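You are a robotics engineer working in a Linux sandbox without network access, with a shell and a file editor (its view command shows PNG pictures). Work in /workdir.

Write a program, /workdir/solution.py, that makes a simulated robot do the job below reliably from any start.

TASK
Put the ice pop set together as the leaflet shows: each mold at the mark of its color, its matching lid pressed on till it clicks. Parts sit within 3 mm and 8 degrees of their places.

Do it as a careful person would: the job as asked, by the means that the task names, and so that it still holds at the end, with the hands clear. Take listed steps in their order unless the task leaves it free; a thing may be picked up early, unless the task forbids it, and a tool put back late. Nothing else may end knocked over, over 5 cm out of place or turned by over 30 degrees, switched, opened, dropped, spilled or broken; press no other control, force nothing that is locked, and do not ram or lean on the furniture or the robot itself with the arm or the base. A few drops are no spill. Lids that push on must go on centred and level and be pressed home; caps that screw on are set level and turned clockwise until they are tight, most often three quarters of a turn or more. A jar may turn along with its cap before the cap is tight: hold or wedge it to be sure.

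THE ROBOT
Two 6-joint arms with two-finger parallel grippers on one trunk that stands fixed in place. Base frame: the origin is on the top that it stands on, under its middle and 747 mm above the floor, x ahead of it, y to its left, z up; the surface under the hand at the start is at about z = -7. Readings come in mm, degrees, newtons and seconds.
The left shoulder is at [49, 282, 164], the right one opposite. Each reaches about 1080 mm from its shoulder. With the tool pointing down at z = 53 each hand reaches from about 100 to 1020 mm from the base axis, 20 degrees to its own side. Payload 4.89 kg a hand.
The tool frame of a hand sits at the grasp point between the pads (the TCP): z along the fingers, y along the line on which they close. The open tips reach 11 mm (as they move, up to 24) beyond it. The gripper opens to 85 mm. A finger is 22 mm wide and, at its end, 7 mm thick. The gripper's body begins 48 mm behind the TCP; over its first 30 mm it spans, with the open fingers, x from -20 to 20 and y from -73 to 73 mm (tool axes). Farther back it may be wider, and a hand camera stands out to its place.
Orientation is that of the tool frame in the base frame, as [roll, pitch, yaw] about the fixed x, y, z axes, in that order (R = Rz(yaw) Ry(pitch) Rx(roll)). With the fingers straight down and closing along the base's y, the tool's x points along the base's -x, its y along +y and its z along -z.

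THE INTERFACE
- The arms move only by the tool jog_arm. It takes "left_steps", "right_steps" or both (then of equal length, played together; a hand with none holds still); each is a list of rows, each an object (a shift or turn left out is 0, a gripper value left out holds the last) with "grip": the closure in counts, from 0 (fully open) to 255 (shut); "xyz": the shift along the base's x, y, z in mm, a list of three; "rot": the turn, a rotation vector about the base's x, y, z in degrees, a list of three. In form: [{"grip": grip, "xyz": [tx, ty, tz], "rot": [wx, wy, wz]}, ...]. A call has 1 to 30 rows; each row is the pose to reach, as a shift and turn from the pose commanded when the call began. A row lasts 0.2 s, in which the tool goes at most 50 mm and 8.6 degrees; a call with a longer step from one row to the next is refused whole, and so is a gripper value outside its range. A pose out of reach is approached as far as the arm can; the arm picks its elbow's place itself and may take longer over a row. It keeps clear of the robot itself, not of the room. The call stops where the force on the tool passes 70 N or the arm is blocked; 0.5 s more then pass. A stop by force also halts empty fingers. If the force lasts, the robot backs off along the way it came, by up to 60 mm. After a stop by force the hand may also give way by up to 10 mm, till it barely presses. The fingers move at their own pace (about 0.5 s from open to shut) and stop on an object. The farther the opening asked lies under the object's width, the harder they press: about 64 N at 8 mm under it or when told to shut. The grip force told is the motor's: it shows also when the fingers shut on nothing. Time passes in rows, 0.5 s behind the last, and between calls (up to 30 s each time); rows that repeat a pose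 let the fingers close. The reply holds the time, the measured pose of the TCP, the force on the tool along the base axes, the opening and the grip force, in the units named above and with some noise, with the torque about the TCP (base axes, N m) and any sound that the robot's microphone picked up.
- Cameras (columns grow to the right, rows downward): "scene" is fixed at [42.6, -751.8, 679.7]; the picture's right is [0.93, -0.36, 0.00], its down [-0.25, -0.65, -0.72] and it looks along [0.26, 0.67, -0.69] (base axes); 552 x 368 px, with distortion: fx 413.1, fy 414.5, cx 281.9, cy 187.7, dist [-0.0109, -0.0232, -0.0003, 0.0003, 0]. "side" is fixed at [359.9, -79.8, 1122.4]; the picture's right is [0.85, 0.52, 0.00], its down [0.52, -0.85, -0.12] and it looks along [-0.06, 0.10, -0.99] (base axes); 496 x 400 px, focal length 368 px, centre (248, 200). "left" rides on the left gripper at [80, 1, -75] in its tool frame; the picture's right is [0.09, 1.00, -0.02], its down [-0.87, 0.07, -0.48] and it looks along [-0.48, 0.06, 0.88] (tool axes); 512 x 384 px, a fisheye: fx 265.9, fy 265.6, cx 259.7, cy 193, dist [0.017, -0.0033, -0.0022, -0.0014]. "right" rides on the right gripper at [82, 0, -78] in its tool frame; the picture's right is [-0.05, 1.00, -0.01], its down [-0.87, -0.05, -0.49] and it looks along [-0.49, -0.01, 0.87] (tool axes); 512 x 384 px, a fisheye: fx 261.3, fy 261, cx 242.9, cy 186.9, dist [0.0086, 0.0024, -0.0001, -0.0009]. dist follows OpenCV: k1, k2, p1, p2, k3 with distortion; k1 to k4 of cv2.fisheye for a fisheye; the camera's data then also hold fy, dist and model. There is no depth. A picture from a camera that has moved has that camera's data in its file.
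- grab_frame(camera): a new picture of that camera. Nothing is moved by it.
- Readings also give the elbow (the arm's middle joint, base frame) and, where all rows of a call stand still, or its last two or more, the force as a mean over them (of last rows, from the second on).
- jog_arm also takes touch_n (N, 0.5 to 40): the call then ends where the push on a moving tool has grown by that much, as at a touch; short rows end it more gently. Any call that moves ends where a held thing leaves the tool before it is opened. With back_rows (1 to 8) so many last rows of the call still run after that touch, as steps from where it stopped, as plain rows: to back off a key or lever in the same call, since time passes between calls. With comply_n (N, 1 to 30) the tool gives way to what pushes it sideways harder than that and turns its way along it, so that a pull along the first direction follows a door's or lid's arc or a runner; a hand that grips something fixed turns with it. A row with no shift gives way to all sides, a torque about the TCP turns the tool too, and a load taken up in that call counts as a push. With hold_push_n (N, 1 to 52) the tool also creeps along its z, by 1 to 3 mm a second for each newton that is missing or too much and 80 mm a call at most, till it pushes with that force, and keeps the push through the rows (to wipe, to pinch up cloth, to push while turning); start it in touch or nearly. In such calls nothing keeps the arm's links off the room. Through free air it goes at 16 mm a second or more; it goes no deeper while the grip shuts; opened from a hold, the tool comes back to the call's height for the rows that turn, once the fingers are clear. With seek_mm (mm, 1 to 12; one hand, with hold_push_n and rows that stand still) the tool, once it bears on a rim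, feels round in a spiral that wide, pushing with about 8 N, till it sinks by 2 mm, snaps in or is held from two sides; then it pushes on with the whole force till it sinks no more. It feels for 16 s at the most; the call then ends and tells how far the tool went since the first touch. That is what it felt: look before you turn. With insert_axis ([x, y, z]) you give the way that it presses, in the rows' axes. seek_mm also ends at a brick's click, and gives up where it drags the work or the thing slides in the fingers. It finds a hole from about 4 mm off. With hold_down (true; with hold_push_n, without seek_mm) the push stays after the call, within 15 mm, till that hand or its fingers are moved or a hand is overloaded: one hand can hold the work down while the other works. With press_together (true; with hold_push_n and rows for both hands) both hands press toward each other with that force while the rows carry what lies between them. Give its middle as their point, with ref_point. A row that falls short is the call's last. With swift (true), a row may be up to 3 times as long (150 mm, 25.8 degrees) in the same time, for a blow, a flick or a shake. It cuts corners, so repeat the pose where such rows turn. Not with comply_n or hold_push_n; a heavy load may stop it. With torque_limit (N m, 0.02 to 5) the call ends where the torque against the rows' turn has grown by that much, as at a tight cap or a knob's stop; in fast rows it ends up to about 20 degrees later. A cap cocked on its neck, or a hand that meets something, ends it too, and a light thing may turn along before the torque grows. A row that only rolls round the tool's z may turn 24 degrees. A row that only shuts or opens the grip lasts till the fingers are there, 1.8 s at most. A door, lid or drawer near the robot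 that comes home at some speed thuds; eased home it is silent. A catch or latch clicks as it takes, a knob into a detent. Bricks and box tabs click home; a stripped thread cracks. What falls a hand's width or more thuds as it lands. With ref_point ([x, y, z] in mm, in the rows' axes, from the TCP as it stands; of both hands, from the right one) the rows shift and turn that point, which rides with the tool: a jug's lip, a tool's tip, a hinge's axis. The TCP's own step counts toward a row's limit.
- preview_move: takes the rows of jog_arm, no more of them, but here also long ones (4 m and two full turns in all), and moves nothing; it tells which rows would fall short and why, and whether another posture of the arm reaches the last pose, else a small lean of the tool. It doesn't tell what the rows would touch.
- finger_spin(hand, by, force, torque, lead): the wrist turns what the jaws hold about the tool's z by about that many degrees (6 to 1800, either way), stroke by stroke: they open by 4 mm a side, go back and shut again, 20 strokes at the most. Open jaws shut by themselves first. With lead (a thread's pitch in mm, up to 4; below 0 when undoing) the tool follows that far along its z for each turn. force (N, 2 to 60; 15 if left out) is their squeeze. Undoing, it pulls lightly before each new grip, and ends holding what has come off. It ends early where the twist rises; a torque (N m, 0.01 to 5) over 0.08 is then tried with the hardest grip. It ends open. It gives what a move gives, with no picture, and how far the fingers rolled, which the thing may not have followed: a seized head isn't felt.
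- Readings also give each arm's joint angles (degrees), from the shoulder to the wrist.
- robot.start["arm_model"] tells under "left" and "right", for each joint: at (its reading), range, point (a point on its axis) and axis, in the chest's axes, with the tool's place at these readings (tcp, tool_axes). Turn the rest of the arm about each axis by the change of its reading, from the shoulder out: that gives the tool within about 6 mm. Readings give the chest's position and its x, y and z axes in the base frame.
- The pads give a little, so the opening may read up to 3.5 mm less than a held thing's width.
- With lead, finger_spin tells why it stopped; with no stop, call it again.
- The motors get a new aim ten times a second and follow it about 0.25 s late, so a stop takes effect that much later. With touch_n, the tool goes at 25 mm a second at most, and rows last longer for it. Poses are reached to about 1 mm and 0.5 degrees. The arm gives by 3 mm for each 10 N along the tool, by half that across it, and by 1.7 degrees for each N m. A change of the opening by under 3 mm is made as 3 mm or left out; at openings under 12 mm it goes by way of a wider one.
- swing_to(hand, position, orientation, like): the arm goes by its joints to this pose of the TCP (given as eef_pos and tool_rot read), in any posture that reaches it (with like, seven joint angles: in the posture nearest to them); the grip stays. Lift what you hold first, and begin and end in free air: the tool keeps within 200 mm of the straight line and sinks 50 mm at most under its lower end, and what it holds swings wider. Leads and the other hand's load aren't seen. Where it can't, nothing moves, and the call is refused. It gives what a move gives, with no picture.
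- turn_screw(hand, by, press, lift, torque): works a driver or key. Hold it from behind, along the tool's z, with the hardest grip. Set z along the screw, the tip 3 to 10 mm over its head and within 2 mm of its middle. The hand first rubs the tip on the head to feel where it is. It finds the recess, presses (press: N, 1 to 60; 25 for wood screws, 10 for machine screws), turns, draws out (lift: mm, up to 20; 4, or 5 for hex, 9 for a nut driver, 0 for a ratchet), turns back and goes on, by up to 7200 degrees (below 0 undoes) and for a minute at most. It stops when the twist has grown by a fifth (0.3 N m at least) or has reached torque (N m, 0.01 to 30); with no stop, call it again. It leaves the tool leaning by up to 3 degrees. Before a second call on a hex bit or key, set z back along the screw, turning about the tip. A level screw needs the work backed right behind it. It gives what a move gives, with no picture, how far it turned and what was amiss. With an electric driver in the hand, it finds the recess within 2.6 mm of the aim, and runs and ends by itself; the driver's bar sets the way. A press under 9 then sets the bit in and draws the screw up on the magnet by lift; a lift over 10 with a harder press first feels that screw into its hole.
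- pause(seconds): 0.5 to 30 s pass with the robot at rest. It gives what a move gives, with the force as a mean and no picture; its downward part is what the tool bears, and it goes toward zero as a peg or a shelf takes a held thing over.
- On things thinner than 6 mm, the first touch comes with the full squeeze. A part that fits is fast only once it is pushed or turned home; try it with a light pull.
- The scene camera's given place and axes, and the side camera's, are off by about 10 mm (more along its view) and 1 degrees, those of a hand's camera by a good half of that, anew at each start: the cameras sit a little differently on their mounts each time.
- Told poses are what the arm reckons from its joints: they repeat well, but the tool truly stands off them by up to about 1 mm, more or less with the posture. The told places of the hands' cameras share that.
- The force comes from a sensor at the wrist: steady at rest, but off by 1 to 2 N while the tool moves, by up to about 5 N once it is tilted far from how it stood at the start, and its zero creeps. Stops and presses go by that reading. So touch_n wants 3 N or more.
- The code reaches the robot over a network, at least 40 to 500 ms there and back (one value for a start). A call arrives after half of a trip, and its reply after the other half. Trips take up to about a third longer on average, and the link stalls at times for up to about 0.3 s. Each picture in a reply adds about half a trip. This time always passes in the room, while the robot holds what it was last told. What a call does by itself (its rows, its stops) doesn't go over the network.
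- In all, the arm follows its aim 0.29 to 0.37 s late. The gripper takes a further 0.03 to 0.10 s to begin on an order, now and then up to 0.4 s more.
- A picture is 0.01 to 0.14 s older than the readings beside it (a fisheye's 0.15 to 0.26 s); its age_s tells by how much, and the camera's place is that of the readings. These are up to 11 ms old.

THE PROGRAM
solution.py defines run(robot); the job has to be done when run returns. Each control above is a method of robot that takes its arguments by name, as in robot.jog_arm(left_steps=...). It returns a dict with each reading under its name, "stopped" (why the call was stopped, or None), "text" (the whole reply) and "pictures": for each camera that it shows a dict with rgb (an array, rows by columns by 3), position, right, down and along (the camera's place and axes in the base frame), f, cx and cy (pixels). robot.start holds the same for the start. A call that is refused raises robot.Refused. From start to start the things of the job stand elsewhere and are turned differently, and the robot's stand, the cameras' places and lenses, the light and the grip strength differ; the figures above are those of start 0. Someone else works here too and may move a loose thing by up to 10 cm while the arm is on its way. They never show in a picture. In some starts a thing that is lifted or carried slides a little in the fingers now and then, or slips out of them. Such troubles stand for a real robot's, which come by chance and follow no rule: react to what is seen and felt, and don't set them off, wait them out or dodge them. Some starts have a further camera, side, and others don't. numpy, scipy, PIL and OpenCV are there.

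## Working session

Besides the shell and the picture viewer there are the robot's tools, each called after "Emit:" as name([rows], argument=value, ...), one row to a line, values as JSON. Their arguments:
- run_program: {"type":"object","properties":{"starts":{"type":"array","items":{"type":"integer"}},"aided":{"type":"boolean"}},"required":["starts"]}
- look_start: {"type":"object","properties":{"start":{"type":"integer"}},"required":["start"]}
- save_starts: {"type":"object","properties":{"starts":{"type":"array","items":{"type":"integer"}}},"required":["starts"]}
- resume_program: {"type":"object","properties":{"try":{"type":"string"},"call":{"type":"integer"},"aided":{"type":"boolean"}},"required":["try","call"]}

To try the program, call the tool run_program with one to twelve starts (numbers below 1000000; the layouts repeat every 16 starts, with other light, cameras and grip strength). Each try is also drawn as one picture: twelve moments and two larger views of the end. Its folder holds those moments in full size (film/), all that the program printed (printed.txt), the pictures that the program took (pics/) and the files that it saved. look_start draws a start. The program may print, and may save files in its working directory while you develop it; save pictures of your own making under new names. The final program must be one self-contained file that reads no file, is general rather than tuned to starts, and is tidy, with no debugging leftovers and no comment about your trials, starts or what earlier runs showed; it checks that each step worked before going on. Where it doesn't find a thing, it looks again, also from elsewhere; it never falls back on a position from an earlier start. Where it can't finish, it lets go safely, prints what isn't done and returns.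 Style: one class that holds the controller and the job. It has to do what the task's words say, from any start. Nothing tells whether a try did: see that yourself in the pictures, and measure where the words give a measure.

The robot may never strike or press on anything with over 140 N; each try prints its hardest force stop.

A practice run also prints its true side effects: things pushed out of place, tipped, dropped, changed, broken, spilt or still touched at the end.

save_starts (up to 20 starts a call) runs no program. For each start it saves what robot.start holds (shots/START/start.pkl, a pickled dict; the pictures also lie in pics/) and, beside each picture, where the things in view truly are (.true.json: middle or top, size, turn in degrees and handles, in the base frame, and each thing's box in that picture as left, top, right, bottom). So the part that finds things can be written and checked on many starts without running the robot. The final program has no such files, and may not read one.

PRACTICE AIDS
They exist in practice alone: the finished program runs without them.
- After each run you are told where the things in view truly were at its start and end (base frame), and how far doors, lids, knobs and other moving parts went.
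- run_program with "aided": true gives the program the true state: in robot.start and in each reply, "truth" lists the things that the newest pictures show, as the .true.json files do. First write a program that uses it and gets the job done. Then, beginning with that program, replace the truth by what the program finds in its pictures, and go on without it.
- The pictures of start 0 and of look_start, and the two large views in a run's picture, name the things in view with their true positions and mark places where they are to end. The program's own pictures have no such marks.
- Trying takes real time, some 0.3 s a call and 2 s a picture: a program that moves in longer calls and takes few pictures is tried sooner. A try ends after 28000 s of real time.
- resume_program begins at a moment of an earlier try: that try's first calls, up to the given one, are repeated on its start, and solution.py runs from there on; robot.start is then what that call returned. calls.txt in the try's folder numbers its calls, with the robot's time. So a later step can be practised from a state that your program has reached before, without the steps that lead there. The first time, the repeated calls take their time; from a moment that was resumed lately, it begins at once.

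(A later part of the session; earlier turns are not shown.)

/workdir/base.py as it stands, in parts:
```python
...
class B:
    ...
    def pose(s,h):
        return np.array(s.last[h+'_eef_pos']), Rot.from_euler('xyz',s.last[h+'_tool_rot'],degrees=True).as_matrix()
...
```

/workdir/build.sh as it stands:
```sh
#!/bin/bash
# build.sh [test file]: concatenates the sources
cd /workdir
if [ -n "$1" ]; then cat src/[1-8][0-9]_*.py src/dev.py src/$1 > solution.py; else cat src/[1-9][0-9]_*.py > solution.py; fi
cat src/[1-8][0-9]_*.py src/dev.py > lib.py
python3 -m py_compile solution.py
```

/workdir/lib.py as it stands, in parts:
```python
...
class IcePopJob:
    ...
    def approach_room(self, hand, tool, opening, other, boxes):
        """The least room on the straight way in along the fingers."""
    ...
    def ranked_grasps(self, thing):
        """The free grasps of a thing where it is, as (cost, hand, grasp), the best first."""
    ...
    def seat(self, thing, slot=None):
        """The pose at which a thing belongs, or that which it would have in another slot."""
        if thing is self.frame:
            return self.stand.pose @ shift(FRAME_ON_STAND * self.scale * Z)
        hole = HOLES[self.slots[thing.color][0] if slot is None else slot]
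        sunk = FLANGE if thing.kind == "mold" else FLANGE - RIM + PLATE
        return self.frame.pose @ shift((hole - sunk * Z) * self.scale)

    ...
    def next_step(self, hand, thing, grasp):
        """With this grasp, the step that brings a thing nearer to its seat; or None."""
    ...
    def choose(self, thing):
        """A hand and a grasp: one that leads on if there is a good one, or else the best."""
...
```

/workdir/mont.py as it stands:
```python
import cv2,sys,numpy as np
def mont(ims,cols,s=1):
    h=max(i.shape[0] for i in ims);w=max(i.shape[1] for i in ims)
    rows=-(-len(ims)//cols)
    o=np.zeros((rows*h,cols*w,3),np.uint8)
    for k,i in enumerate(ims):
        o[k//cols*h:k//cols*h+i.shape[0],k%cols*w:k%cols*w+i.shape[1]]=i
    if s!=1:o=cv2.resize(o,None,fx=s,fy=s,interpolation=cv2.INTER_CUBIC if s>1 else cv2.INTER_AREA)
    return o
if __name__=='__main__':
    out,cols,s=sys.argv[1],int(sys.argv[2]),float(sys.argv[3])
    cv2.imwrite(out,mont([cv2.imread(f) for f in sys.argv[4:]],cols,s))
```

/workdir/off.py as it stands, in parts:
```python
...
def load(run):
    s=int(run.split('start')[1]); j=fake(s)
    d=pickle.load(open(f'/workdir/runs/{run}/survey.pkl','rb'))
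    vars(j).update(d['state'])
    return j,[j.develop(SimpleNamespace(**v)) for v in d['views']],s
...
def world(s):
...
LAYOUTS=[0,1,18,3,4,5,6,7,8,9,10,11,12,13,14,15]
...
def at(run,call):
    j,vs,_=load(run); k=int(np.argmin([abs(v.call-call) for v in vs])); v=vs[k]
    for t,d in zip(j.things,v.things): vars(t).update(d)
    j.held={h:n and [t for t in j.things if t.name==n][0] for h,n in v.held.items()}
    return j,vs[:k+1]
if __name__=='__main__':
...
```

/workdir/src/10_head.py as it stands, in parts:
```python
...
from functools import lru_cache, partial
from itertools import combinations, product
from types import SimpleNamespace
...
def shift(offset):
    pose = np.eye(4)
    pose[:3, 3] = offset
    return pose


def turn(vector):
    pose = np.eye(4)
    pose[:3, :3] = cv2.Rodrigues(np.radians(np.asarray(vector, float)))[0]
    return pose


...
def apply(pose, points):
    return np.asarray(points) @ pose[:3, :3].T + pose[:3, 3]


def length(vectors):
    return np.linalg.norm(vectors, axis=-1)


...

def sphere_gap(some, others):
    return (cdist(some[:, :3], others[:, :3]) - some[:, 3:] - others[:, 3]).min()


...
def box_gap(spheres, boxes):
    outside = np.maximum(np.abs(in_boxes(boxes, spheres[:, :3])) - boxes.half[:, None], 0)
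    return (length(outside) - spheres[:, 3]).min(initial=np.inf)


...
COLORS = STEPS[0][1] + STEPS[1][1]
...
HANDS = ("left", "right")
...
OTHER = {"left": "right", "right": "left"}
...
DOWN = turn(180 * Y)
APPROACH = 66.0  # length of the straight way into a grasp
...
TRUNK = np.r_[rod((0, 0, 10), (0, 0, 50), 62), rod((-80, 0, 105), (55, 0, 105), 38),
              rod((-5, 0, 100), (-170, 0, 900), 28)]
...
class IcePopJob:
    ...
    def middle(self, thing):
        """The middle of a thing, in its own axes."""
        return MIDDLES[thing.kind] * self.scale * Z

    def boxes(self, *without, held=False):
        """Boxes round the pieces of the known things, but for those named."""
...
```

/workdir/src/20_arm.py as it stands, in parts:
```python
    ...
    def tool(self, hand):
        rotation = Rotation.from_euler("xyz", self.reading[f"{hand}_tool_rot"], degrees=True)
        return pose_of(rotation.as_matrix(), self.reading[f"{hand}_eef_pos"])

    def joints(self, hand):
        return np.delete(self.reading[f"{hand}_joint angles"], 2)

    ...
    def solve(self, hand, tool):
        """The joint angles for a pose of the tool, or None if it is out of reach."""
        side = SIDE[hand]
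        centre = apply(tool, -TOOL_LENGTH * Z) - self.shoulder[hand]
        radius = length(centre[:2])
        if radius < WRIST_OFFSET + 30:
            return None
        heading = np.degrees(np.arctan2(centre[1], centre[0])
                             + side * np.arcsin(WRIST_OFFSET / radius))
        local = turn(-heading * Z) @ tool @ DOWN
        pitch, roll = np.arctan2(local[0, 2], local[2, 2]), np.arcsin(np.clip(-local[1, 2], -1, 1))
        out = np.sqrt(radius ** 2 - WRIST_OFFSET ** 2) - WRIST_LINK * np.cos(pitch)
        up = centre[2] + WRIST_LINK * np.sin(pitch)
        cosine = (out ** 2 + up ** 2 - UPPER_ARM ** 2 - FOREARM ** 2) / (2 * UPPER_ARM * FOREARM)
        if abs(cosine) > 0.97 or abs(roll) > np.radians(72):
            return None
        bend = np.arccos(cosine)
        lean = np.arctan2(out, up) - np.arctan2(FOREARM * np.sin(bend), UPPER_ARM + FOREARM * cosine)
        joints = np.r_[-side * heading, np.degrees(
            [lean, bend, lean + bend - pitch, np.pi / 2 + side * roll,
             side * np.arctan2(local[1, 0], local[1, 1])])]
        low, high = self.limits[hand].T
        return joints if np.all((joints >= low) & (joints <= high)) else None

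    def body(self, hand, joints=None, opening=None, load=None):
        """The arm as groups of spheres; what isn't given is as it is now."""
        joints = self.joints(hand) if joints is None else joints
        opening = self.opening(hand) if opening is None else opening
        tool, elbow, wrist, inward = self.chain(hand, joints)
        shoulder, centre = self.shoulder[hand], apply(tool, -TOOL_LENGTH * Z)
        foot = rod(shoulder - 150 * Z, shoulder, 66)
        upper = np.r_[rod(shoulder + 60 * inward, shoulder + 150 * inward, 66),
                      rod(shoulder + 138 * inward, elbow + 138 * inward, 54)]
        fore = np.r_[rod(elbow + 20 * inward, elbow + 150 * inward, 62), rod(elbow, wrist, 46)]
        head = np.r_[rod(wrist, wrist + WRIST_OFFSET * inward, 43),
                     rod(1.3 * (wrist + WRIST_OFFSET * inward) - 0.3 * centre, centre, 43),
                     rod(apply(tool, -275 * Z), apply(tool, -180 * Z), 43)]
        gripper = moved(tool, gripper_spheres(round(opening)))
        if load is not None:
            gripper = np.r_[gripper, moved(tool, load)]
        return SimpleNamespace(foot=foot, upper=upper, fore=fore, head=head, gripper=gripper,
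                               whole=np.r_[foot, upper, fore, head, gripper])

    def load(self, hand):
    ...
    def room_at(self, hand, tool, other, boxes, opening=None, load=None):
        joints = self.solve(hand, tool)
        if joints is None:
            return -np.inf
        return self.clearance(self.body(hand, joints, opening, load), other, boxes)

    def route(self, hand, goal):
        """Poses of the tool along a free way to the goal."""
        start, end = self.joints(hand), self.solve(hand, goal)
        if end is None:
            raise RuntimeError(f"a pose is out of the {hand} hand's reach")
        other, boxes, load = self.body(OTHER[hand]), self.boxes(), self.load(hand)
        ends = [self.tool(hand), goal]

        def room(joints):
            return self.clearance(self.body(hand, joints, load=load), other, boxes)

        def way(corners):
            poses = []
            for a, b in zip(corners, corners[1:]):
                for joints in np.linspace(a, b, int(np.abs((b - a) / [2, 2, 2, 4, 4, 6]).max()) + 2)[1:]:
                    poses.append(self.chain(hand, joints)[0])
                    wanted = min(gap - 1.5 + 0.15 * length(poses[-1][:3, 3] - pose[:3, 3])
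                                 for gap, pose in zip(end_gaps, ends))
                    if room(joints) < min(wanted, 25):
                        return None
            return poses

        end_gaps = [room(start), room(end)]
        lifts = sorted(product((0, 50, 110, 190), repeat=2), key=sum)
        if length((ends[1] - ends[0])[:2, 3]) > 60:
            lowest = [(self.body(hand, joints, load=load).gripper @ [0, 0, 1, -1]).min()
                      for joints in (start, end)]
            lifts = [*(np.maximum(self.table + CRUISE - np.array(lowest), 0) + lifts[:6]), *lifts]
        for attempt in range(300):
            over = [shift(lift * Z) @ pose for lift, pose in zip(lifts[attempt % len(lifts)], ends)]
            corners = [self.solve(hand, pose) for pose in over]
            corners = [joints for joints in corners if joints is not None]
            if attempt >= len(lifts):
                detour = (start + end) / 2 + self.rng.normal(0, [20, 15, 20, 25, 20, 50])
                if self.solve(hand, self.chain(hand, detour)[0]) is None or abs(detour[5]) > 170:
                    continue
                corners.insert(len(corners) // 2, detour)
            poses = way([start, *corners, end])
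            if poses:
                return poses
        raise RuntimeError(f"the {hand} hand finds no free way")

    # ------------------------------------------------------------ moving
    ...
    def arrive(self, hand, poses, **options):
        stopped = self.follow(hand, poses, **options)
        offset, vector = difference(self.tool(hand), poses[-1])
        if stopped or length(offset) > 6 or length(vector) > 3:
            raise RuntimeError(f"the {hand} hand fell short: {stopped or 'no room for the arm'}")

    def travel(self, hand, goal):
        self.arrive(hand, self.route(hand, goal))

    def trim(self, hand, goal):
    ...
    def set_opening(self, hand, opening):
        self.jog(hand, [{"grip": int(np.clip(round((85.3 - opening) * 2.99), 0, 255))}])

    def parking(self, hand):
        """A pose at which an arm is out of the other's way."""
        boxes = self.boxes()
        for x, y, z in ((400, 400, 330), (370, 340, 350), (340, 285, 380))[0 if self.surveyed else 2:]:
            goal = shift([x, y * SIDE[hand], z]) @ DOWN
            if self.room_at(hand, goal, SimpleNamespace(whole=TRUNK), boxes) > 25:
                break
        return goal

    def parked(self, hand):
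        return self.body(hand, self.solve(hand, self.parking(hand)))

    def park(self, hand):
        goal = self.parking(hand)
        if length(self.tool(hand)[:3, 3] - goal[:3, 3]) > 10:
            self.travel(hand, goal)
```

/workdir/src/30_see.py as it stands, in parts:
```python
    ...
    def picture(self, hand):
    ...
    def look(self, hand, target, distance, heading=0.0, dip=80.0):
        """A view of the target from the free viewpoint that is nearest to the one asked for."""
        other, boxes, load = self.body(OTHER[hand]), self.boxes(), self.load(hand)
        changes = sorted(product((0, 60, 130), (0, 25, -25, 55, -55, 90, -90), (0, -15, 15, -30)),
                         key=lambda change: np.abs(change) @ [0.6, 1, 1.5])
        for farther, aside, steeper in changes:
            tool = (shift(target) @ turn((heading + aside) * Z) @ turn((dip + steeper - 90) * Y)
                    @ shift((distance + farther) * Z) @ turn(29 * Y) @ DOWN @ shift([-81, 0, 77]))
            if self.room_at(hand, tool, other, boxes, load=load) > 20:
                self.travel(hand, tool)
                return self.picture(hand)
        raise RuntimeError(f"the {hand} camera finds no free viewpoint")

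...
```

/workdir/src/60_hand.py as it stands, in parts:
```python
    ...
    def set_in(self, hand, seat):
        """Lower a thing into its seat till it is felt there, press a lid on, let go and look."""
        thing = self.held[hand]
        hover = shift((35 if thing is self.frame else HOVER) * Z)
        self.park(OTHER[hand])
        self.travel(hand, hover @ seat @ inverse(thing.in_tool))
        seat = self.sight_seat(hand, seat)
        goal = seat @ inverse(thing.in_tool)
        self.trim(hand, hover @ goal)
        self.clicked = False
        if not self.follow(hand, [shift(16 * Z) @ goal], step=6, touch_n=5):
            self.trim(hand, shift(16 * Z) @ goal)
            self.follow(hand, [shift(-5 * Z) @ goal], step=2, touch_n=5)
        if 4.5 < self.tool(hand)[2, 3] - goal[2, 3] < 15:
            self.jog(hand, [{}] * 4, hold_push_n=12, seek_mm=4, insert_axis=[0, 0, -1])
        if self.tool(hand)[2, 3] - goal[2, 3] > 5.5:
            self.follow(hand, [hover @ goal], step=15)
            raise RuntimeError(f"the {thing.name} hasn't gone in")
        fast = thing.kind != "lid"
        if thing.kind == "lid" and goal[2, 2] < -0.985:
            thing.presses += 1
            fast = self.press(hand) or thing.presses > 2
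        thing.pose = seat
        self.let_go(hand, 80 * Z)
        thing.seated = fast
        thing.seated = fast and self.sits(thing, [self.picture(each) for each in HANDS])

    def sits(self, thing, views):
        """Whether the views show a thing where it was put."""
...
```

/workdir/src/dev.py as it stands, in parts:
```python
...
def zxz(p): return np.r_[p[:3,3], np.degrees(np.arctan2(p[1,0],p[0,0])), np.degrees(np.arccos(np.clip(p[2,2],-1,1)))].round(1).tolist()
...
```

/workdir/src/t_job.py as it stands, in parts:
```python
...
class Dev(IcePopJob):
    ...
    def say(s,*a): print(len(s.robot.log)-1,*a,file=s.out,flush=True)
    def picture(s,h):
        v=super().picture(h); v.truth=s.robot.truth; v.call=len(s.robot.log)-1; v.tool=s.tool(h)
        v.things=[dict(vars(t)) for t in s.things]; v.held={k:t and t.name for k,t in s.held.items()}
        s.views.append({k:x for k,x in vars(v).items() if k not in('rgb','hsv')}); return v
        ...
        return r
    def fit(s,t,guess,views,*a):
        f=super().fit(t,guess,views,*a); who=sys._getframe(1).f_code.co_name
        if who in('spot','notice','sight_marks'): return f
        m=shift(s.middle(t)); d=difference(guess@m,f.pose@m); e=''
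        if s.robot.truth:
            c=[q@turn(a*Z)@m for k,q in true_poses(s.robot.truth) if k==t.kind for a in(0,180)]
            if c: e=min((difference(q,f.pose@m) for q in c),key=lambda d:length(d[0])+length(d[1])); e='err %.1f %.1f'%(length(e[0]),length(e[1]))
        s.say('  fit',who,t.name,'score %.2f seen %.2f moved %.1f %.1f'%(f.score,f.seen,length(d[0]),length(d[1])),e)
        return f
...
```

View /workdir/runs/012_start0/film.png

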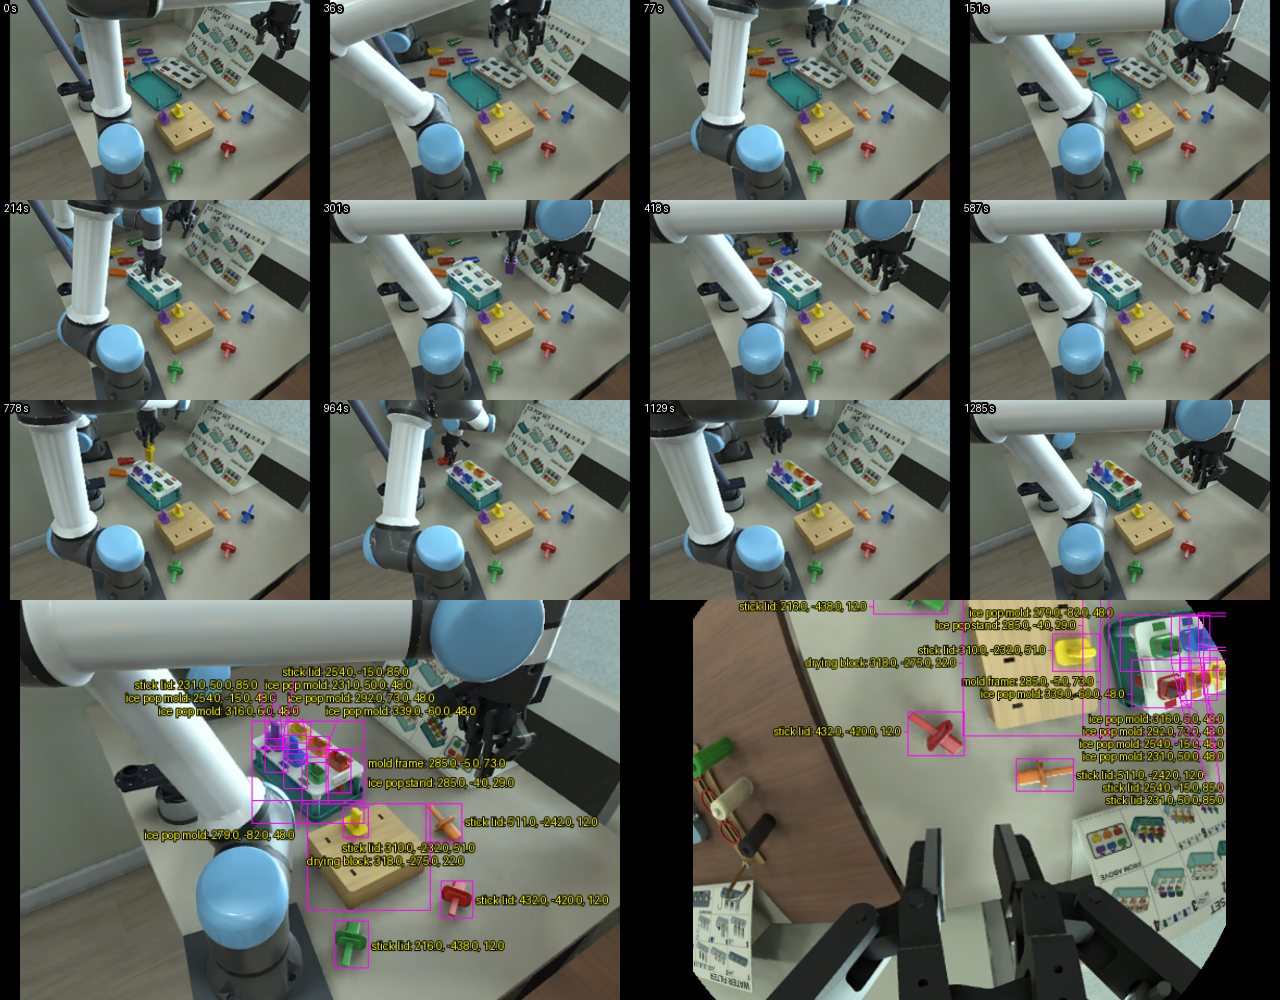

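```bash
cd /workdir && cat >> off.py <<'EOF'
def gaps(j,arm,other,boxes):
    links = np.r_[arm.fore, arm.head] + [0, 0, 0, 8]
    outer = np.r_[links, arm.gripper]
    moving = np.r_[outer, arm.upper]
    d=dict(box=box_gap(moving, boxes), trunk=sphere_gap(outer, TRUNK), other=sphere_gap(moving, other.whole),
                   self1=sphere_gap(np.r_[arm.head, arm.gripper], np.r_[arm.foot, arm.upper]),
                   self2=sphere_gap(arm.gripper, arm.fore),
                   table=5 * (outer[:, 2] - outer[:, 3] - j.table).min(),
                   **{k:((point - outer[:, :3]) @ outward - outer[:, 3]).min() for k,(point, outward) in j.bounds.items()})
    return {k:round(float(v)) for k,v in d.items() if v<70}
def put(j,h,tool):
    j.reading=dict(j.reading)
    j.reading[h+'_tool_rot']=Rotation.from_matrix(tool[:3,:3]).as_euler('xyz',degrees=True); j.reading[h+'_eef_pos']=tool[:3,3]
    j.reading[h+'_joint angles']=np.insert(j.solve(h,tool),2,0)
EOF
cat > a.py <<'EOF'
from off import *
for c in (547,660,356,421):
    j,vs=at('012_start0',c)
    for v in vs[-2:]: put(j,v.hand,v.tool)
    print(c,[(v.call,v.hand) for v in vs[-2:]])
    for h in HANDS:
        print(h,j.joints(h),zxz(j.tool(h)),gaps(j,j.body(h),j.body(OTHER[h]),j.boxes()))
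        a,b=j.joints(h),j.solve(h,j.parking(h))
        print('   ',[gaps(j,j.body(h,q),j.body(OTHER[h]),j.boxes()) for q in np.linspace(a,b,12)[1:-1]])
j,vs,s=load('012_start0')
for v in vs:
    if 270<v.call<310 or 355<v.call<372 or 420<v.call<435: print(v.call,v.hand,zxz(v.tool),j.solve(v.hand,v.tool),gaps(j,j.body(v.hand,j.solve(v.hand,v.tool)),j.parked(OTHER[v.hand]),j.boxes()))
EOF
python3 a.py
```

```text
547 [(545, 'left'), (547, 'right')]
left [ 45.88  10.3  103.8  115.18  89.95 -24.62] [338.5, -59.8, 181.9, 109.5, 178.9] {'box': 67, 'other': 42}
    [{'other': 3}, {'other': -13}, {'other': -19, 'left': 69}, {'other': 17, 'left': 56}, {'other': 68, 'left': 46}, {'left': 42}, {'left': 42}, {'left': 47}, {'left': 57}, {'left': 58}]
right [  30.2    18.88   71.99   70.39   86.25 -169.79] [450.3, -19.4, 298.9, 19.3, 159.2] {'other': 42}
    [{'other': 54}, {'other': 67}, {}, {}, {}, {}, {}, {}, {}, {}]
660 [(658, 'left'), (660, 'right')]
left [ 49.8   -0.54 112.53 111.6   90.36 -20.79] [254.4, -15.1, 199.4, 109.4, 179.5] {'box': 44, 'other': 37, 'left': 56}
    [{'box': 62, 'other': 0, 'left': 45}, {'other': -30, 'left': 36}, {'other': -44, 'left': 29}, {'other': -13, 'left': 25}, {'other': 29, 'left': 23}, {'other': 65, 'left': 25}, {'left': 31}, {'left': 40}, {'left': 54}, {'left': 60}]
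right [  38.18   15.43   70.67   66.16   83.95 -162.48] [367.2, 24.5, 339.9, 19.5, 159.2] {'other': 45}
    [{'other': 66}, {}, {}, {}, {}, {}, {}, {}, {}, {}]
356 [(354, 'left'), (356, 'right')]
left [  32.47   10.24   85.29   83.85   72.3  -124.71] [384.8, -32.6, 298.4, 24.6, 158.9] {'other': 40}
    [{}, {}, {'left': 69}, {'left': 58}, {'left': 51}, {'left': 48}, {'left': 49}, {'left': 54}, {'left': 62}, {'left': 53}]
right [ 37.66 -10.34 123.91 112.77  89.86 -73.04] [278.4, -81.4, 181.9, -69.3, 179.2] {'box': 67, 'other': 38}
    [{'other': 28}, {'other': 35}, {'other': 38}, {'other': 53}, {}, {}, {}, {}, {}, {}]
421 [(419, 'left'), (421, 'right')]
left [  17.85    0.79   94.34   77.98   77.18 -144.29] [404.5, 112.0, 298.8, 19.8, 158.7] {'other': 43, 'left': 69}
    [{'other': 64, 'left': 61}, {'left': 55}, {'left': 51}, {'left': 49}, {'left': 49}, {'left': 51}, {'left': 55}, {'left': 61}, {'left': 62}, {'left': 48}]
right [ 50.55   8.72 105.43 115.07  90.2  -59.35] [291.5, 70.9, 183.3, -70.1, 179.1] {'box': 68, 'other': 43}
    [{'other': 33}, {'other': 43}, {'other': 65}, {}, {}, {}, {}, {}, {}, {}]
272 right [256.0, -15.7, 181.0, -70.3, 178.9] [ 46.6   -3.17 117.81 113.57  89.68 -63.1 ] {'box': 26}
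276 left [301.1, 459.6, 153.5, 119.6, 173.0] [-34.68 -37.56 143.61 106.77  96.96 -95.13] {'trunk': 53, 'left': 21}
279 left [291.3, 384.7, 143.2, -110.5, 171.9] [-18.68 -43.59 148.05 109.6   96.27  50.54] {'left': 56}
284 left [304.5, 462.1, 153.3, 110.4, 172.9] [ -34.84  -37.61  143.97  108.24   96.85 -104.56] {'trunk': 52, 'left': 21}
287 left [282.7, 389.1, 142.5, -119.4, 171.9] [-22.43 -48.31 149.46 107.66  94.84  37.88] {'self1': 49, 'left': 54}
292 left [316.7, 462.6, 153.5, 77.0, 173.0] [ -35.6   -38.42  145.09  112.     94.55 -138.82] {'trunk': 48, 'left': 21}
295 left [271.9, 420.3, 209.2, -152.5, 172.8] [-37.85 -43.71 135.08  84.24  90.99 -10.27] {'trunk': 23, 'left': 23}
300 left [304.7, 462.7, 153.3, 106.4, 173.2] [ -35.46  -38.19  144.27  108.49   96.36 -109.2 ] {'trunk': 49, 'left': 21}
303 left [279.4, 391.2, 142.2, -123.3, 172.1] [-24.28 -50.07 149.84 106.5   94.14  32.17] {'self1': 38, 'left': 53}
307 left [312.6, 441.5, 84.4, 26.4, 173.8] [-35.56 -26.08 148.47 116.29  91.08 170.9 ] {'left': 8}
356 right [278.4, -81.4, 181.9, -69.3, 179.2] [ 37.66 -10.34 123.91 112.77  89.86 -73.04] {'box': 55}
360 left [195.3, 363.3, 154.5, 148.3, 157.8] [ -8.06 -42.13 142.52  83.04 104.06 -37.62] {'self1': 31, 'left': 47}
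365 left [195.1, 365.1, 154.4, 153.7, 158.2] [-11.24 -42.61 142.46  82.08 102.83 -35.46] {'self1': 29, 'left': 63}
368 left [226.5, 332.5, 143.3, -41.6, 172.2] [ -7.97 -47.24 146.06  93.52  95.73 130.72] {'self1': 45, 'left': 44}
421 right [291.5, 70.9, 183.3, -70.1, 179.1] [ 50.55   8.72 105.43 115.07  90.2  -59.35] {'box': 48}
425 left [216.7, 229.5, 122.1, 44.8, 157.2] [  -2.3   -35.09  145.49   93.05   74.98 -139.85] {'self1': 51, 'left': 25}
428 left [233.3, 276.7, 159.6, 53.0, 156.9] [ -17.88  -41.79  141.47   80.62   76.7  -147.06] {'self1': 30, 'left': 55}
432 left [155.8, 73.2, 122.6, -86.7, 156.9] [ 59.95   0.96 121.11 101.26 100.26 155.12] {'box': 21, 'trunk': 45, 'left': 63}
```

```bash
cd /workdir && python3 - <<'EOF'
import re
def sub(f,a,b,n=1):
    s=open(f).read(); assert s.count(a)==n,(f,a,s.count(a)); open(f,'w').write(s.replace(a,b))
open('ed.py','w').write('''def sub(f,a,b,n=1):
    f='/workdir/src/'+[x for x in __import__('os').listdir('/workdir/src') if x.startswith(str(f))][0]
    s=open(f).read(); assert s.count(a)==n,(f,a,s.count(a)); open(f,'w').write(s.replace(a,b))
''')
f='src/20_arm.py'
sub(f,'''        return SimpleNamespace(foot=foot, upper=upper, fore=fore, head=head, gripper=gripper,
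                               whole=np.r_[foot, upper, fore, head, gripper])
''','''        links = np.r_[foot, upper, fore, head]
        return SimpleNamespace(foot=foot, upper=upper, fore=fore, head=head, gripper=gripper,
                               whole=np.r_[links, gripper], padded=np.r_[grown(links, 15), gripper])
''')
sub(f,'''        links = np.r_[arm.fore, arm.head] + [0, 0, 0, 8]
        outer = np.r_[links, arm.gripper]
        moving = np.r_[outer, arm.upper]
        return min(box_gap(moving, boxes), sphere_gap(outer, TRUNK), sphere_gap(moving, other.whole),
                   sphere_gap(np.r_[arm.head, arm.gripper], np.r_[arm.foot, arm.upper]),
''','''        outer = np.r_[grown(np.r_[arm.fore, arm.head], 8), arm.gripper]
        moving = np.r_[outer, arm.upper]
        return min(box_gap(moving, boxes), sphere_gap(outer, TRUNK), sphere_gap(moving, other.padded),
                   sphere_gap(np.r_[arm.head, arm.gripper], grown(np.r_[arm.foot, arm.upper], 25)),
''')
sub(f,'''"""Poses of the tool along a free way to the goal."""''','''"""Poses of the tool along a free way to the goal, or None."""''')
sub(f,'''            raise RuntimeError(f"a pose is out of the {hand} hand's reach")
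''','''            return None
''')
sub(f,"def way(corners):","def way(corners, margin):")
sub(f,"min(wanted, 25)","min(wanted, margin)")
sub(f,'''        for attempt in range(300):
''','''        for margin, attempt in product((25, 10), range(120)):
''')
sub(f,"way([start, *corners, end])","way([start, *corners, end], margin)")
sub(f,'''        raise RuntimeError(f"the {hand} hand finds no free way")
''','''        return None
''')
sub(f,'''        self.arrive(hand, self.route(hand, goal))
''','''        poses = self.route(hand, goal)
        if poses is None:
            raise RuntimeError(f"the {hand} hand finds no free way")
        self.arrive(hand, poses)
''')
sub(f,"SimpleNamespace(whole=TRUNK)","SimpleNamespace(padded=TRUNK)")
sub(f,'''    def park(self, hand):
        goal = self.parking(hand)
        if length(self.tool(hand)[:3, 3] - goal[:3, 3]) > 10:
''','''    def park(self, hand):
        """Take an arm out of the way. The other one goes first if it hems this one in."""
        goal = self.parking(hand)
        if length(self.tool(hand)[:3, 3] - goal[:3, 3]) > 10:
            if self.route(hand, goal) is None:
                self.travel(OTHER[hand], self.parking(OTHER[hand]))
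''')
sub('src/10_head.py','''def sphere_gap(''','''def grown(spheres, margin):
    return spheres + [0, 0, 0, margin]


def sphere_gap(''')
sub('src/30_see.py','''        for farther, aside, steeper in changes:
            tool = (shift(target) @ turn((heading + aside) * Z) @ turn((dip + steeper - 90) * Y)
                    @ shift((distance + farther) * Z) @ turn(29 * Y) @ DOWN @ shift([-81, 0, 77]))
            if self.room_at(hand, tool, other, boxes, load=load) > 20:
                self.travel(hand, tool)
                return self.picture(hand)
''','''        tools = (shift(target) @ turn((heading + aside) * Z) @ turn((dip + steeper - 90) * Y)
                 @ shift((distance + farther) * Z) @ turn(29 * Y) @ DOWN @ shift([-81, 0, 77])
                 for farther, aside, steeper in changes)
        free = (tool for tool in tools if self.room_at(hand, tool, other, boxes, load=load) > 20)
        for tool in islice(free, 0, 20, 4):
            poses = self.route(hand, tool)
            if poses:
                self.arrive(hand, poses)
                return self.picture(hand)
''')
sub('src/10_head.py','import combinations, product','import combinations, islice, product')
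sub('src/60_hand.py','''        thing.seated = fast and self.sits(thing, [self.picture(each) for each in HANDS])
''','''        thing.seated = fast and self.sits(thing, [self.picture(each) for each in HANDS])
        self.park(OTHER[hand])
''')
sub('src/t_job.py','''    def fit(s,t,guess''','''    def arrive(s,h,poses,**o):
        try: super().arrive(h,poses,**o)
        except RuntimeError:
            s.say('!! arrive',h,'at',s.joints(h).tolist(),'other',s.joints(OTHER[h]).tolist(),'goal',s.solve(h,poses[-1])); raise
    def route(s,h,goal):
        r=super().route(h,goal)
        if r is None: s.say('!! noway',sys._getframe(1).f_code.co_name,h,'at',s.joints(h).tolist(),'other',s.joints(OTHER[h]).tolist(),'goal',s.solve(h,goal))
        return r
    def fit(s,t,guess''')
sub('src/t_job.py',"v.tool=s.tool(h)\n","v.tool=s.tool(h); v.reading={k:x for k,x in s.reading.items() if k not in('pictures','truth')}\n")
sub('off.py',"    return j,vs[:k+1]","    j.reading=getattr(v,'reading',j.reading)\n    return j,vs[:k+1]")
EOF
./build.sh t_job.py; cat plan_test.py
```

```text
from off import *
import sys
for s in [int(a) for a in sys.argv[1:]] or LAYOUTS:
    j=world(s); t0=time.process_time(); out=[]
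    for t in [j.frame,*j.parts.values()]:
        if t.pose is None: continue
        c=apply(t.pose,j.middle(t))
        try: h,g,way=j.choose(t)
        except RuntimeError: out.append('\n   %s(%d,%d):NONE'%(t.kind,*c[:2])); continue
        room=j.approach_room(h,t.pose@g.tool,g.opening,j.parked(OTHER[h]),j.boxes(t))
        if g.cost<10 and room>6 and way!='table': out.append(h[0]+way[0])
        else: out.append('\n   %s(%d,%d):%s %s cost%.1f room%.0f tilt%.0f z%.0f'%(t.kind,*c[:2],h[0],way,g.cost,room,180-zxz(t.pose@g.tool)[4],g.tool[2,3]))
        if t is j.frame: j.frame.pose=j.seats(t)[0]; j.slots={c:[k] for k,c in enumerate(COLORS)}
    print(s,'%.0fs'%(time.process_time()-t0),' '.join(sorted(out,reverse=True)))
```

```bash
cd /workdir && nproc && cat > plan_test.py <<'EOF'
from off import *
import sys
from multiprocessing import Pool
def one(s):
    j=world(s); t0=time.process_time(); out=[]
    for t in [j.frame,*j.parts.values()]:
        if t.pose is None: continue
        for h in HANDS: put(j,h,j.parking(h)); j.reading[h+'_width']=45
        c=apply(t.pose,j.middle(t))
        try: h,g=j.choose(t)
        except RuntimeError: out.append('\n   %s(%d,%d):NONE'%(t.kind,*c[:2])); continue
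        st=j.next_step(h,t,g); way=st.func.__name__ if st else 'table'
        room=j.approach_room(h,t.pose@g.tool,g.opening,j.parked(OTHER[h]),j.boxes(t))
        ok=j.route(h,t.pose@g.tool@shift(-APPROACH*Z)) is not None
        if g.cost<12 and room>4 and way!='table' and ok: out.append(h[0]+way[0])
        else: out.append('\n   %s(%d,%d):%s %s cost%.1f room%.0f tilt%.0f z%.0f %s'%(t.kind,*c[:2],h[0],way,g.cost,room,180-zxz(t.pose@g.tool)[4],g.tool[2,3],'' if ok else 'NOWAY'))
        if t is j.frame: j.frame.pose=j.seat(t); j.slots={c:[k] for k,c in enumerate(COLORS)}
    return '%d %.0fs '%(s,time.process_time()-t0)+' '.join(sorted(out,reverse=True))
for r in Pool(4).map(one,[int(a) for a in sys.argv[1:]] or LAYOUTS,1): print(r)
EOF
OMP_NUM_THREADS=1 OPENBLAS_NUM_THREADS=1 python3 plan_test.py
```

```text
2
0 10s rs rs rh rh rh rh rh ls lh lh lh 
   mold(152,164):r hand_over cost16.2 room12 tilt12 z28  
   lid(220,-430):r hand_over cost15.7 room13 tilt41 z18 
1 14s rs rs rs rh rh rh rh rh lh lh lh lh 
   mold(160,304):r hand_over cost10.5 room4 tilt18 z20 NOWAY
18 6s rs rs rh rh rh rh lh lh lh lh lh 
   lid(386,-460):r hand_over cost13.2 room26 tilt4 z52  
   lid(350,-407):r table cost13.8 room10 tilt9 z52 
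3 6s rs rs rh rh rh rh rh rh rh lh lh lh lh
4 5s rs rh rh rh rh ls lh lh lh lh lh lh 
   lid(80,-250):r hand_over cost20.6 room25 tilt22 z22 
5 14s rs rs rh rh rh rh rh ls lh lh lh 
   mold(464,487):l table cost5.5 room26 tilt6 z42  
   mold(280,273):r hand_over cost11.0 room5 tilt12 z40 NOWAY
6 14s rs rh rh rh rh ls lh lh lh lh 
   mold(210,325):r hand_over cost7.1 room7 tilt18 z35 NOWAY 
   lid(232,-349):r set_in cost14.8 room25 tilt18 z89  
   lid(171,-344):r set_in cost17.4 room9 tilt42 z87 
7 6s rs rs rs rh rh rh lh lh lh lh lh 
   mold(183,270):l table cost9.2 room9 tilt30 z46  
   lid(248,-382):r set_in cost14.8 room13 tilt18 z84 
8 9s rs rs rs rs rh rh rh lh lh lh lh lh 
   lid(188,-368):l hand_over cost20.6 room15 tilt22 z21 
9 7s rs rs rs rh rh lh lh lh lh lh lh 
   lid(385,-194):r table cost13.7 room17 tilt4 z81  
   lid(172,-283):r set_in cost14.8 room16 tilt18 z95 
10 6s rs rs rh rh rh rh lh lh lh lh lh 
   lid(254,-412):r set_in cost13.4 room13 tilt6 z85  
   lid(220,-231):r table cost16.3 room2 tilt16 z73 
11 6s rs rs rs rh rh rh rh lh lh lh lh lh lh
12 8s rs rh rh rh rh ls lh lh lh lh lh lh lh
13 8s rs rs rh rh lh lh lh lh lh 
   mold(307,185):l hand_over cost14.9 room6 tilt12 z25  
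   lid(424,-278):r table cost13.7 room17 tilt4 z78  
   lid(238,-313):r set_in cost13.4 room17 tilt6 z93  
   lid(232,-447):r set_in cost15.8 room16 tilt27 z91 
14 15s rs rs rs rh rh rh rh lh lh lh lh lh 
   lid(243,-389):l set_in cost0.0 room10 tilt2 z84 NOWAY
15 11s rs rh rh rh rh ls lh lh lh lh lh lh 
   lid(284,-371):r hand_over cost16.2 room5 tilt28 z52 
```

```bash
cd /workdir && cat > a.py <<'EOF'
from off import *
for s,xy in ((1,(160,304)),(5,(280,273)),(6,(210,325)),(14,(243,-389)),(7,(183,270))):
    j=world(s); j.frame.pose=j.seat(j.frame); j.slots={c:[k] for k,c in enumerate(COLORS)}
    for h in HANDS: put(j,h,j.parking(h)); j.reading[h+'_width']=45
    t=min((t for t in j.parts.values() if t.pose is not None),key=lambda t:length(apply(t.pose,j.middle(t))[:2]-xy))
    r=j.ranked_grasps(t)
    print(s,[(round(c,1),h[0],'y' if j.next_step(h,t,g) else 'n') for c,h,g in r[:8]].__repr__().replace('np.float64',''), sum(h=='left' for _,h,_ in r),len(r))
    h,g=j.choose(t); goal=t.pose@g.tool@shift(-APPROACH*Z)
    a,b=j.joints(h),j.solve(h,goal)
    print('   ',b,[gaps(j,j.body(h,q),j.body(OTHER[h]),j.boxes()) for q in np.linspace(a,b,12)[7:]])
EOF
python3 a.py
```

```text
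1 [((21.7), 'l', 'n'), ((23.8), 'r', 'y'), ((42.0), 'l', 'n')] 2 3
    [  64.52   47.07   60.16   94.4    77.26 -135.92] [{}, {}, {'other': 28}, {'other': -56}, {'box': 42, 'trunk': 55, 'other': 21}]
5 [((18.3), 'l', 'n'), ((21.1), 'r', 'n'), ((21.1), 'r', 'y'), ((21.8), 'l', 'n'), ((23.0), 'r', 'y'), ((24.4), 'l', 'n'), ((24.6), 'r', 'y'), ((30.1), 'l', 'n')] 6 11
    [  61.7    47.48   56.76   91.8    91.3  -124.74] [{}, {}, {}, {'box': 26, 'other': 0}, {'box': 38, 'trunk': 69, 'other': 9}]
6 [((12.8), 'l', 'n'), ((15.9), 'r', 'y'), ((16.1), 'l', 'n'), ((16.2), 'l', 'n'), ((17.9), 'l', 'y'), ((19.0), 'r', 'y'), ((19.1), 'l', 'n'), ((19.1), 'l', 'n')] 13 26
    [  61.71   48.18   57.94   95.23   75.58 -127.67] [{}, {}, {}, {'other': 4}, {'box': 39, 'trunk': 69, 'other': 7}]
14 [((7.8), 'l', 'y'), ((7.8), 'l', 'y'), ((18.1), 'r', 'y'), ((18.1), 'r', 'y'), ((19.4), 'r', 'y'), ((19.4), 'r', 'y'), ((20.8), 'r', 'y'), ((20.8), 'r', 'y')] 11 23
    [ 68.07  48.73  48.46  99.15  90.38 -78.94] [{}, {}, {'other': 29}, {'other': 6}, {'box': 37, 'trunk': 34, 'other': 11}]
7 [((13.5), 'l', 'n'), ((14.7), 'l', 'n'), ((17.4), 'r', 'n'), ((18.1), 'l', 'n'), ((18.3), 'l', 'n'), ((19.7), 'l', 'n'), ((20.5), 'l', 'n'), ((21.1), 'r', 'n')] 10 16
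    [  7.37 -13.43 141.62  98.19  90.31  -0.54] [{}, {}, {}, {'box': 52}, {'box': 29, 'self1': 70}]
```

```bash
cd /workdir && python3 - <<'EOF'
from ed import sub
sub(20,"((400, 400, 330), (370, 340, 350), (340, 285, 380))","((400, 400, 460), (370, 340, 460), (340, 285, 460))")
sub(50,'''    def choose(self, thing):
        """A hand and a grasp: one that leads on if there is a good one, or else the best."""
        ranked = self.ranked_grasps(thing)
        if not ranked:
            raise RuntimeError(f"no grasp of the {thing.name} is free")
        for cost, hand, grasp in ranked[:30]:
            if cost < ranked[0][0] + 9 and self.next_step(hand, thing, grasp):
                return hand, grasp
        return ranked[0][1:]
''','''    def choices(self, thing):
        """Hands and grasps to try: first the good ones that lead on, then the best of all."""
        ranked = self.ranked_grasps(thing)
        yield from islice(((hand, grasp) for cost, hand, grasp in ranked[:30]
                           if cost < ranked[0][0] + 9 and self.next_step(hand, thing, grasp)), 4)
        yield from ((hand, grasp) for _, hand, grasp in ranked[:6])
''')
sub(60,'''        hand, grasp = self.choose(thing)
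        self.park(OTHER[hand])
        self.set_opening(hand, grasp.opening)
        self.travel(hand, thing.pose @ grasp.tool @ shift(-APPROACH * Z))
''','''        for hand, grasp in self.choices(thing):
            self.park(OTHER[hand])
            self.set_opening(hand, grasp.opening)
            poses = self.route(hand, thing.pose @ grasp.tool @ shift(-APPROACH * Z))
            if poses:
                break
        else:
            raise RuntimeError(f"no grasp of the {thing.name} is free")
        self.arrive(hand, poses)
''')
EOF
./build.sh t_job.py; sed -i 's/try: h,g=j.choose(t)/try: h,g=next(j.choices(t))/; s/except RuntimeError: out/except StopIteration: out/' plan_test.py; OMP_NUM_THREADS=1 OPENBLAS_NUM_THREADS=1 python3 plan_test.py | grep -E '^[0-9]|NO|table' | cut -c1-90
```

```text
0 11s rs rs rh rh rh rh rh ls lh lh lh lh 
1 12s rs rs rs rh rh rh rh rh rh rh lh lh lh
18 7s rs rs rh rh rh rh lh lh lh lh lh 
   lid(350,-407):r table cost13.8 room10 tilt9 z52 
3 6s rs rs rh rh rh rh rh rh rh lh lh lh lh
4 6s rs rh rh rh rh ls lh lh lh lh lh lh 
5 9s rs rs rh rh rh rh rh rh ls lh lh lh 
   mold(464,487):l table cost5.5 room26 tilt6 z42 
6 7s rs rh rh rh rh rh ls lh lh lh lh 
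7 11s rs rs rs rh rh rh ls lh lh lh lh lh 
   mold(183,270):l table cost9.2 room9 tilt30 z46 
8 6s rs rs rs rs rh rh rh lh lh lh lh lh 
9 8s rs rs rs rh rh lh lh lh lh lh lh 
   lid(385,-194):r table cost13.7 room17 tilt4 z81  
10 15s rs rs rh rh rh rh ls lh lh lh lh lh 
   lid(220,-231):r table cost16.3 room2 tilt16 z73 
11 7s rs rs rs rh rh rh rh lh lh lh lh lh lh
12 11s rs rh rh rh rh rh ls lh lh lh lh lh lh
13 9s rs rs rh rh lh lh lh lh lh 
   lid(424,-278):r table cost13.7 room17 tilt4 z78  
14 8s rs rs rs rh rh rh rh ls lh lh lh lh lh
15 6s rs rh rh rh rh ls lh lh lh lh lh lh 
```

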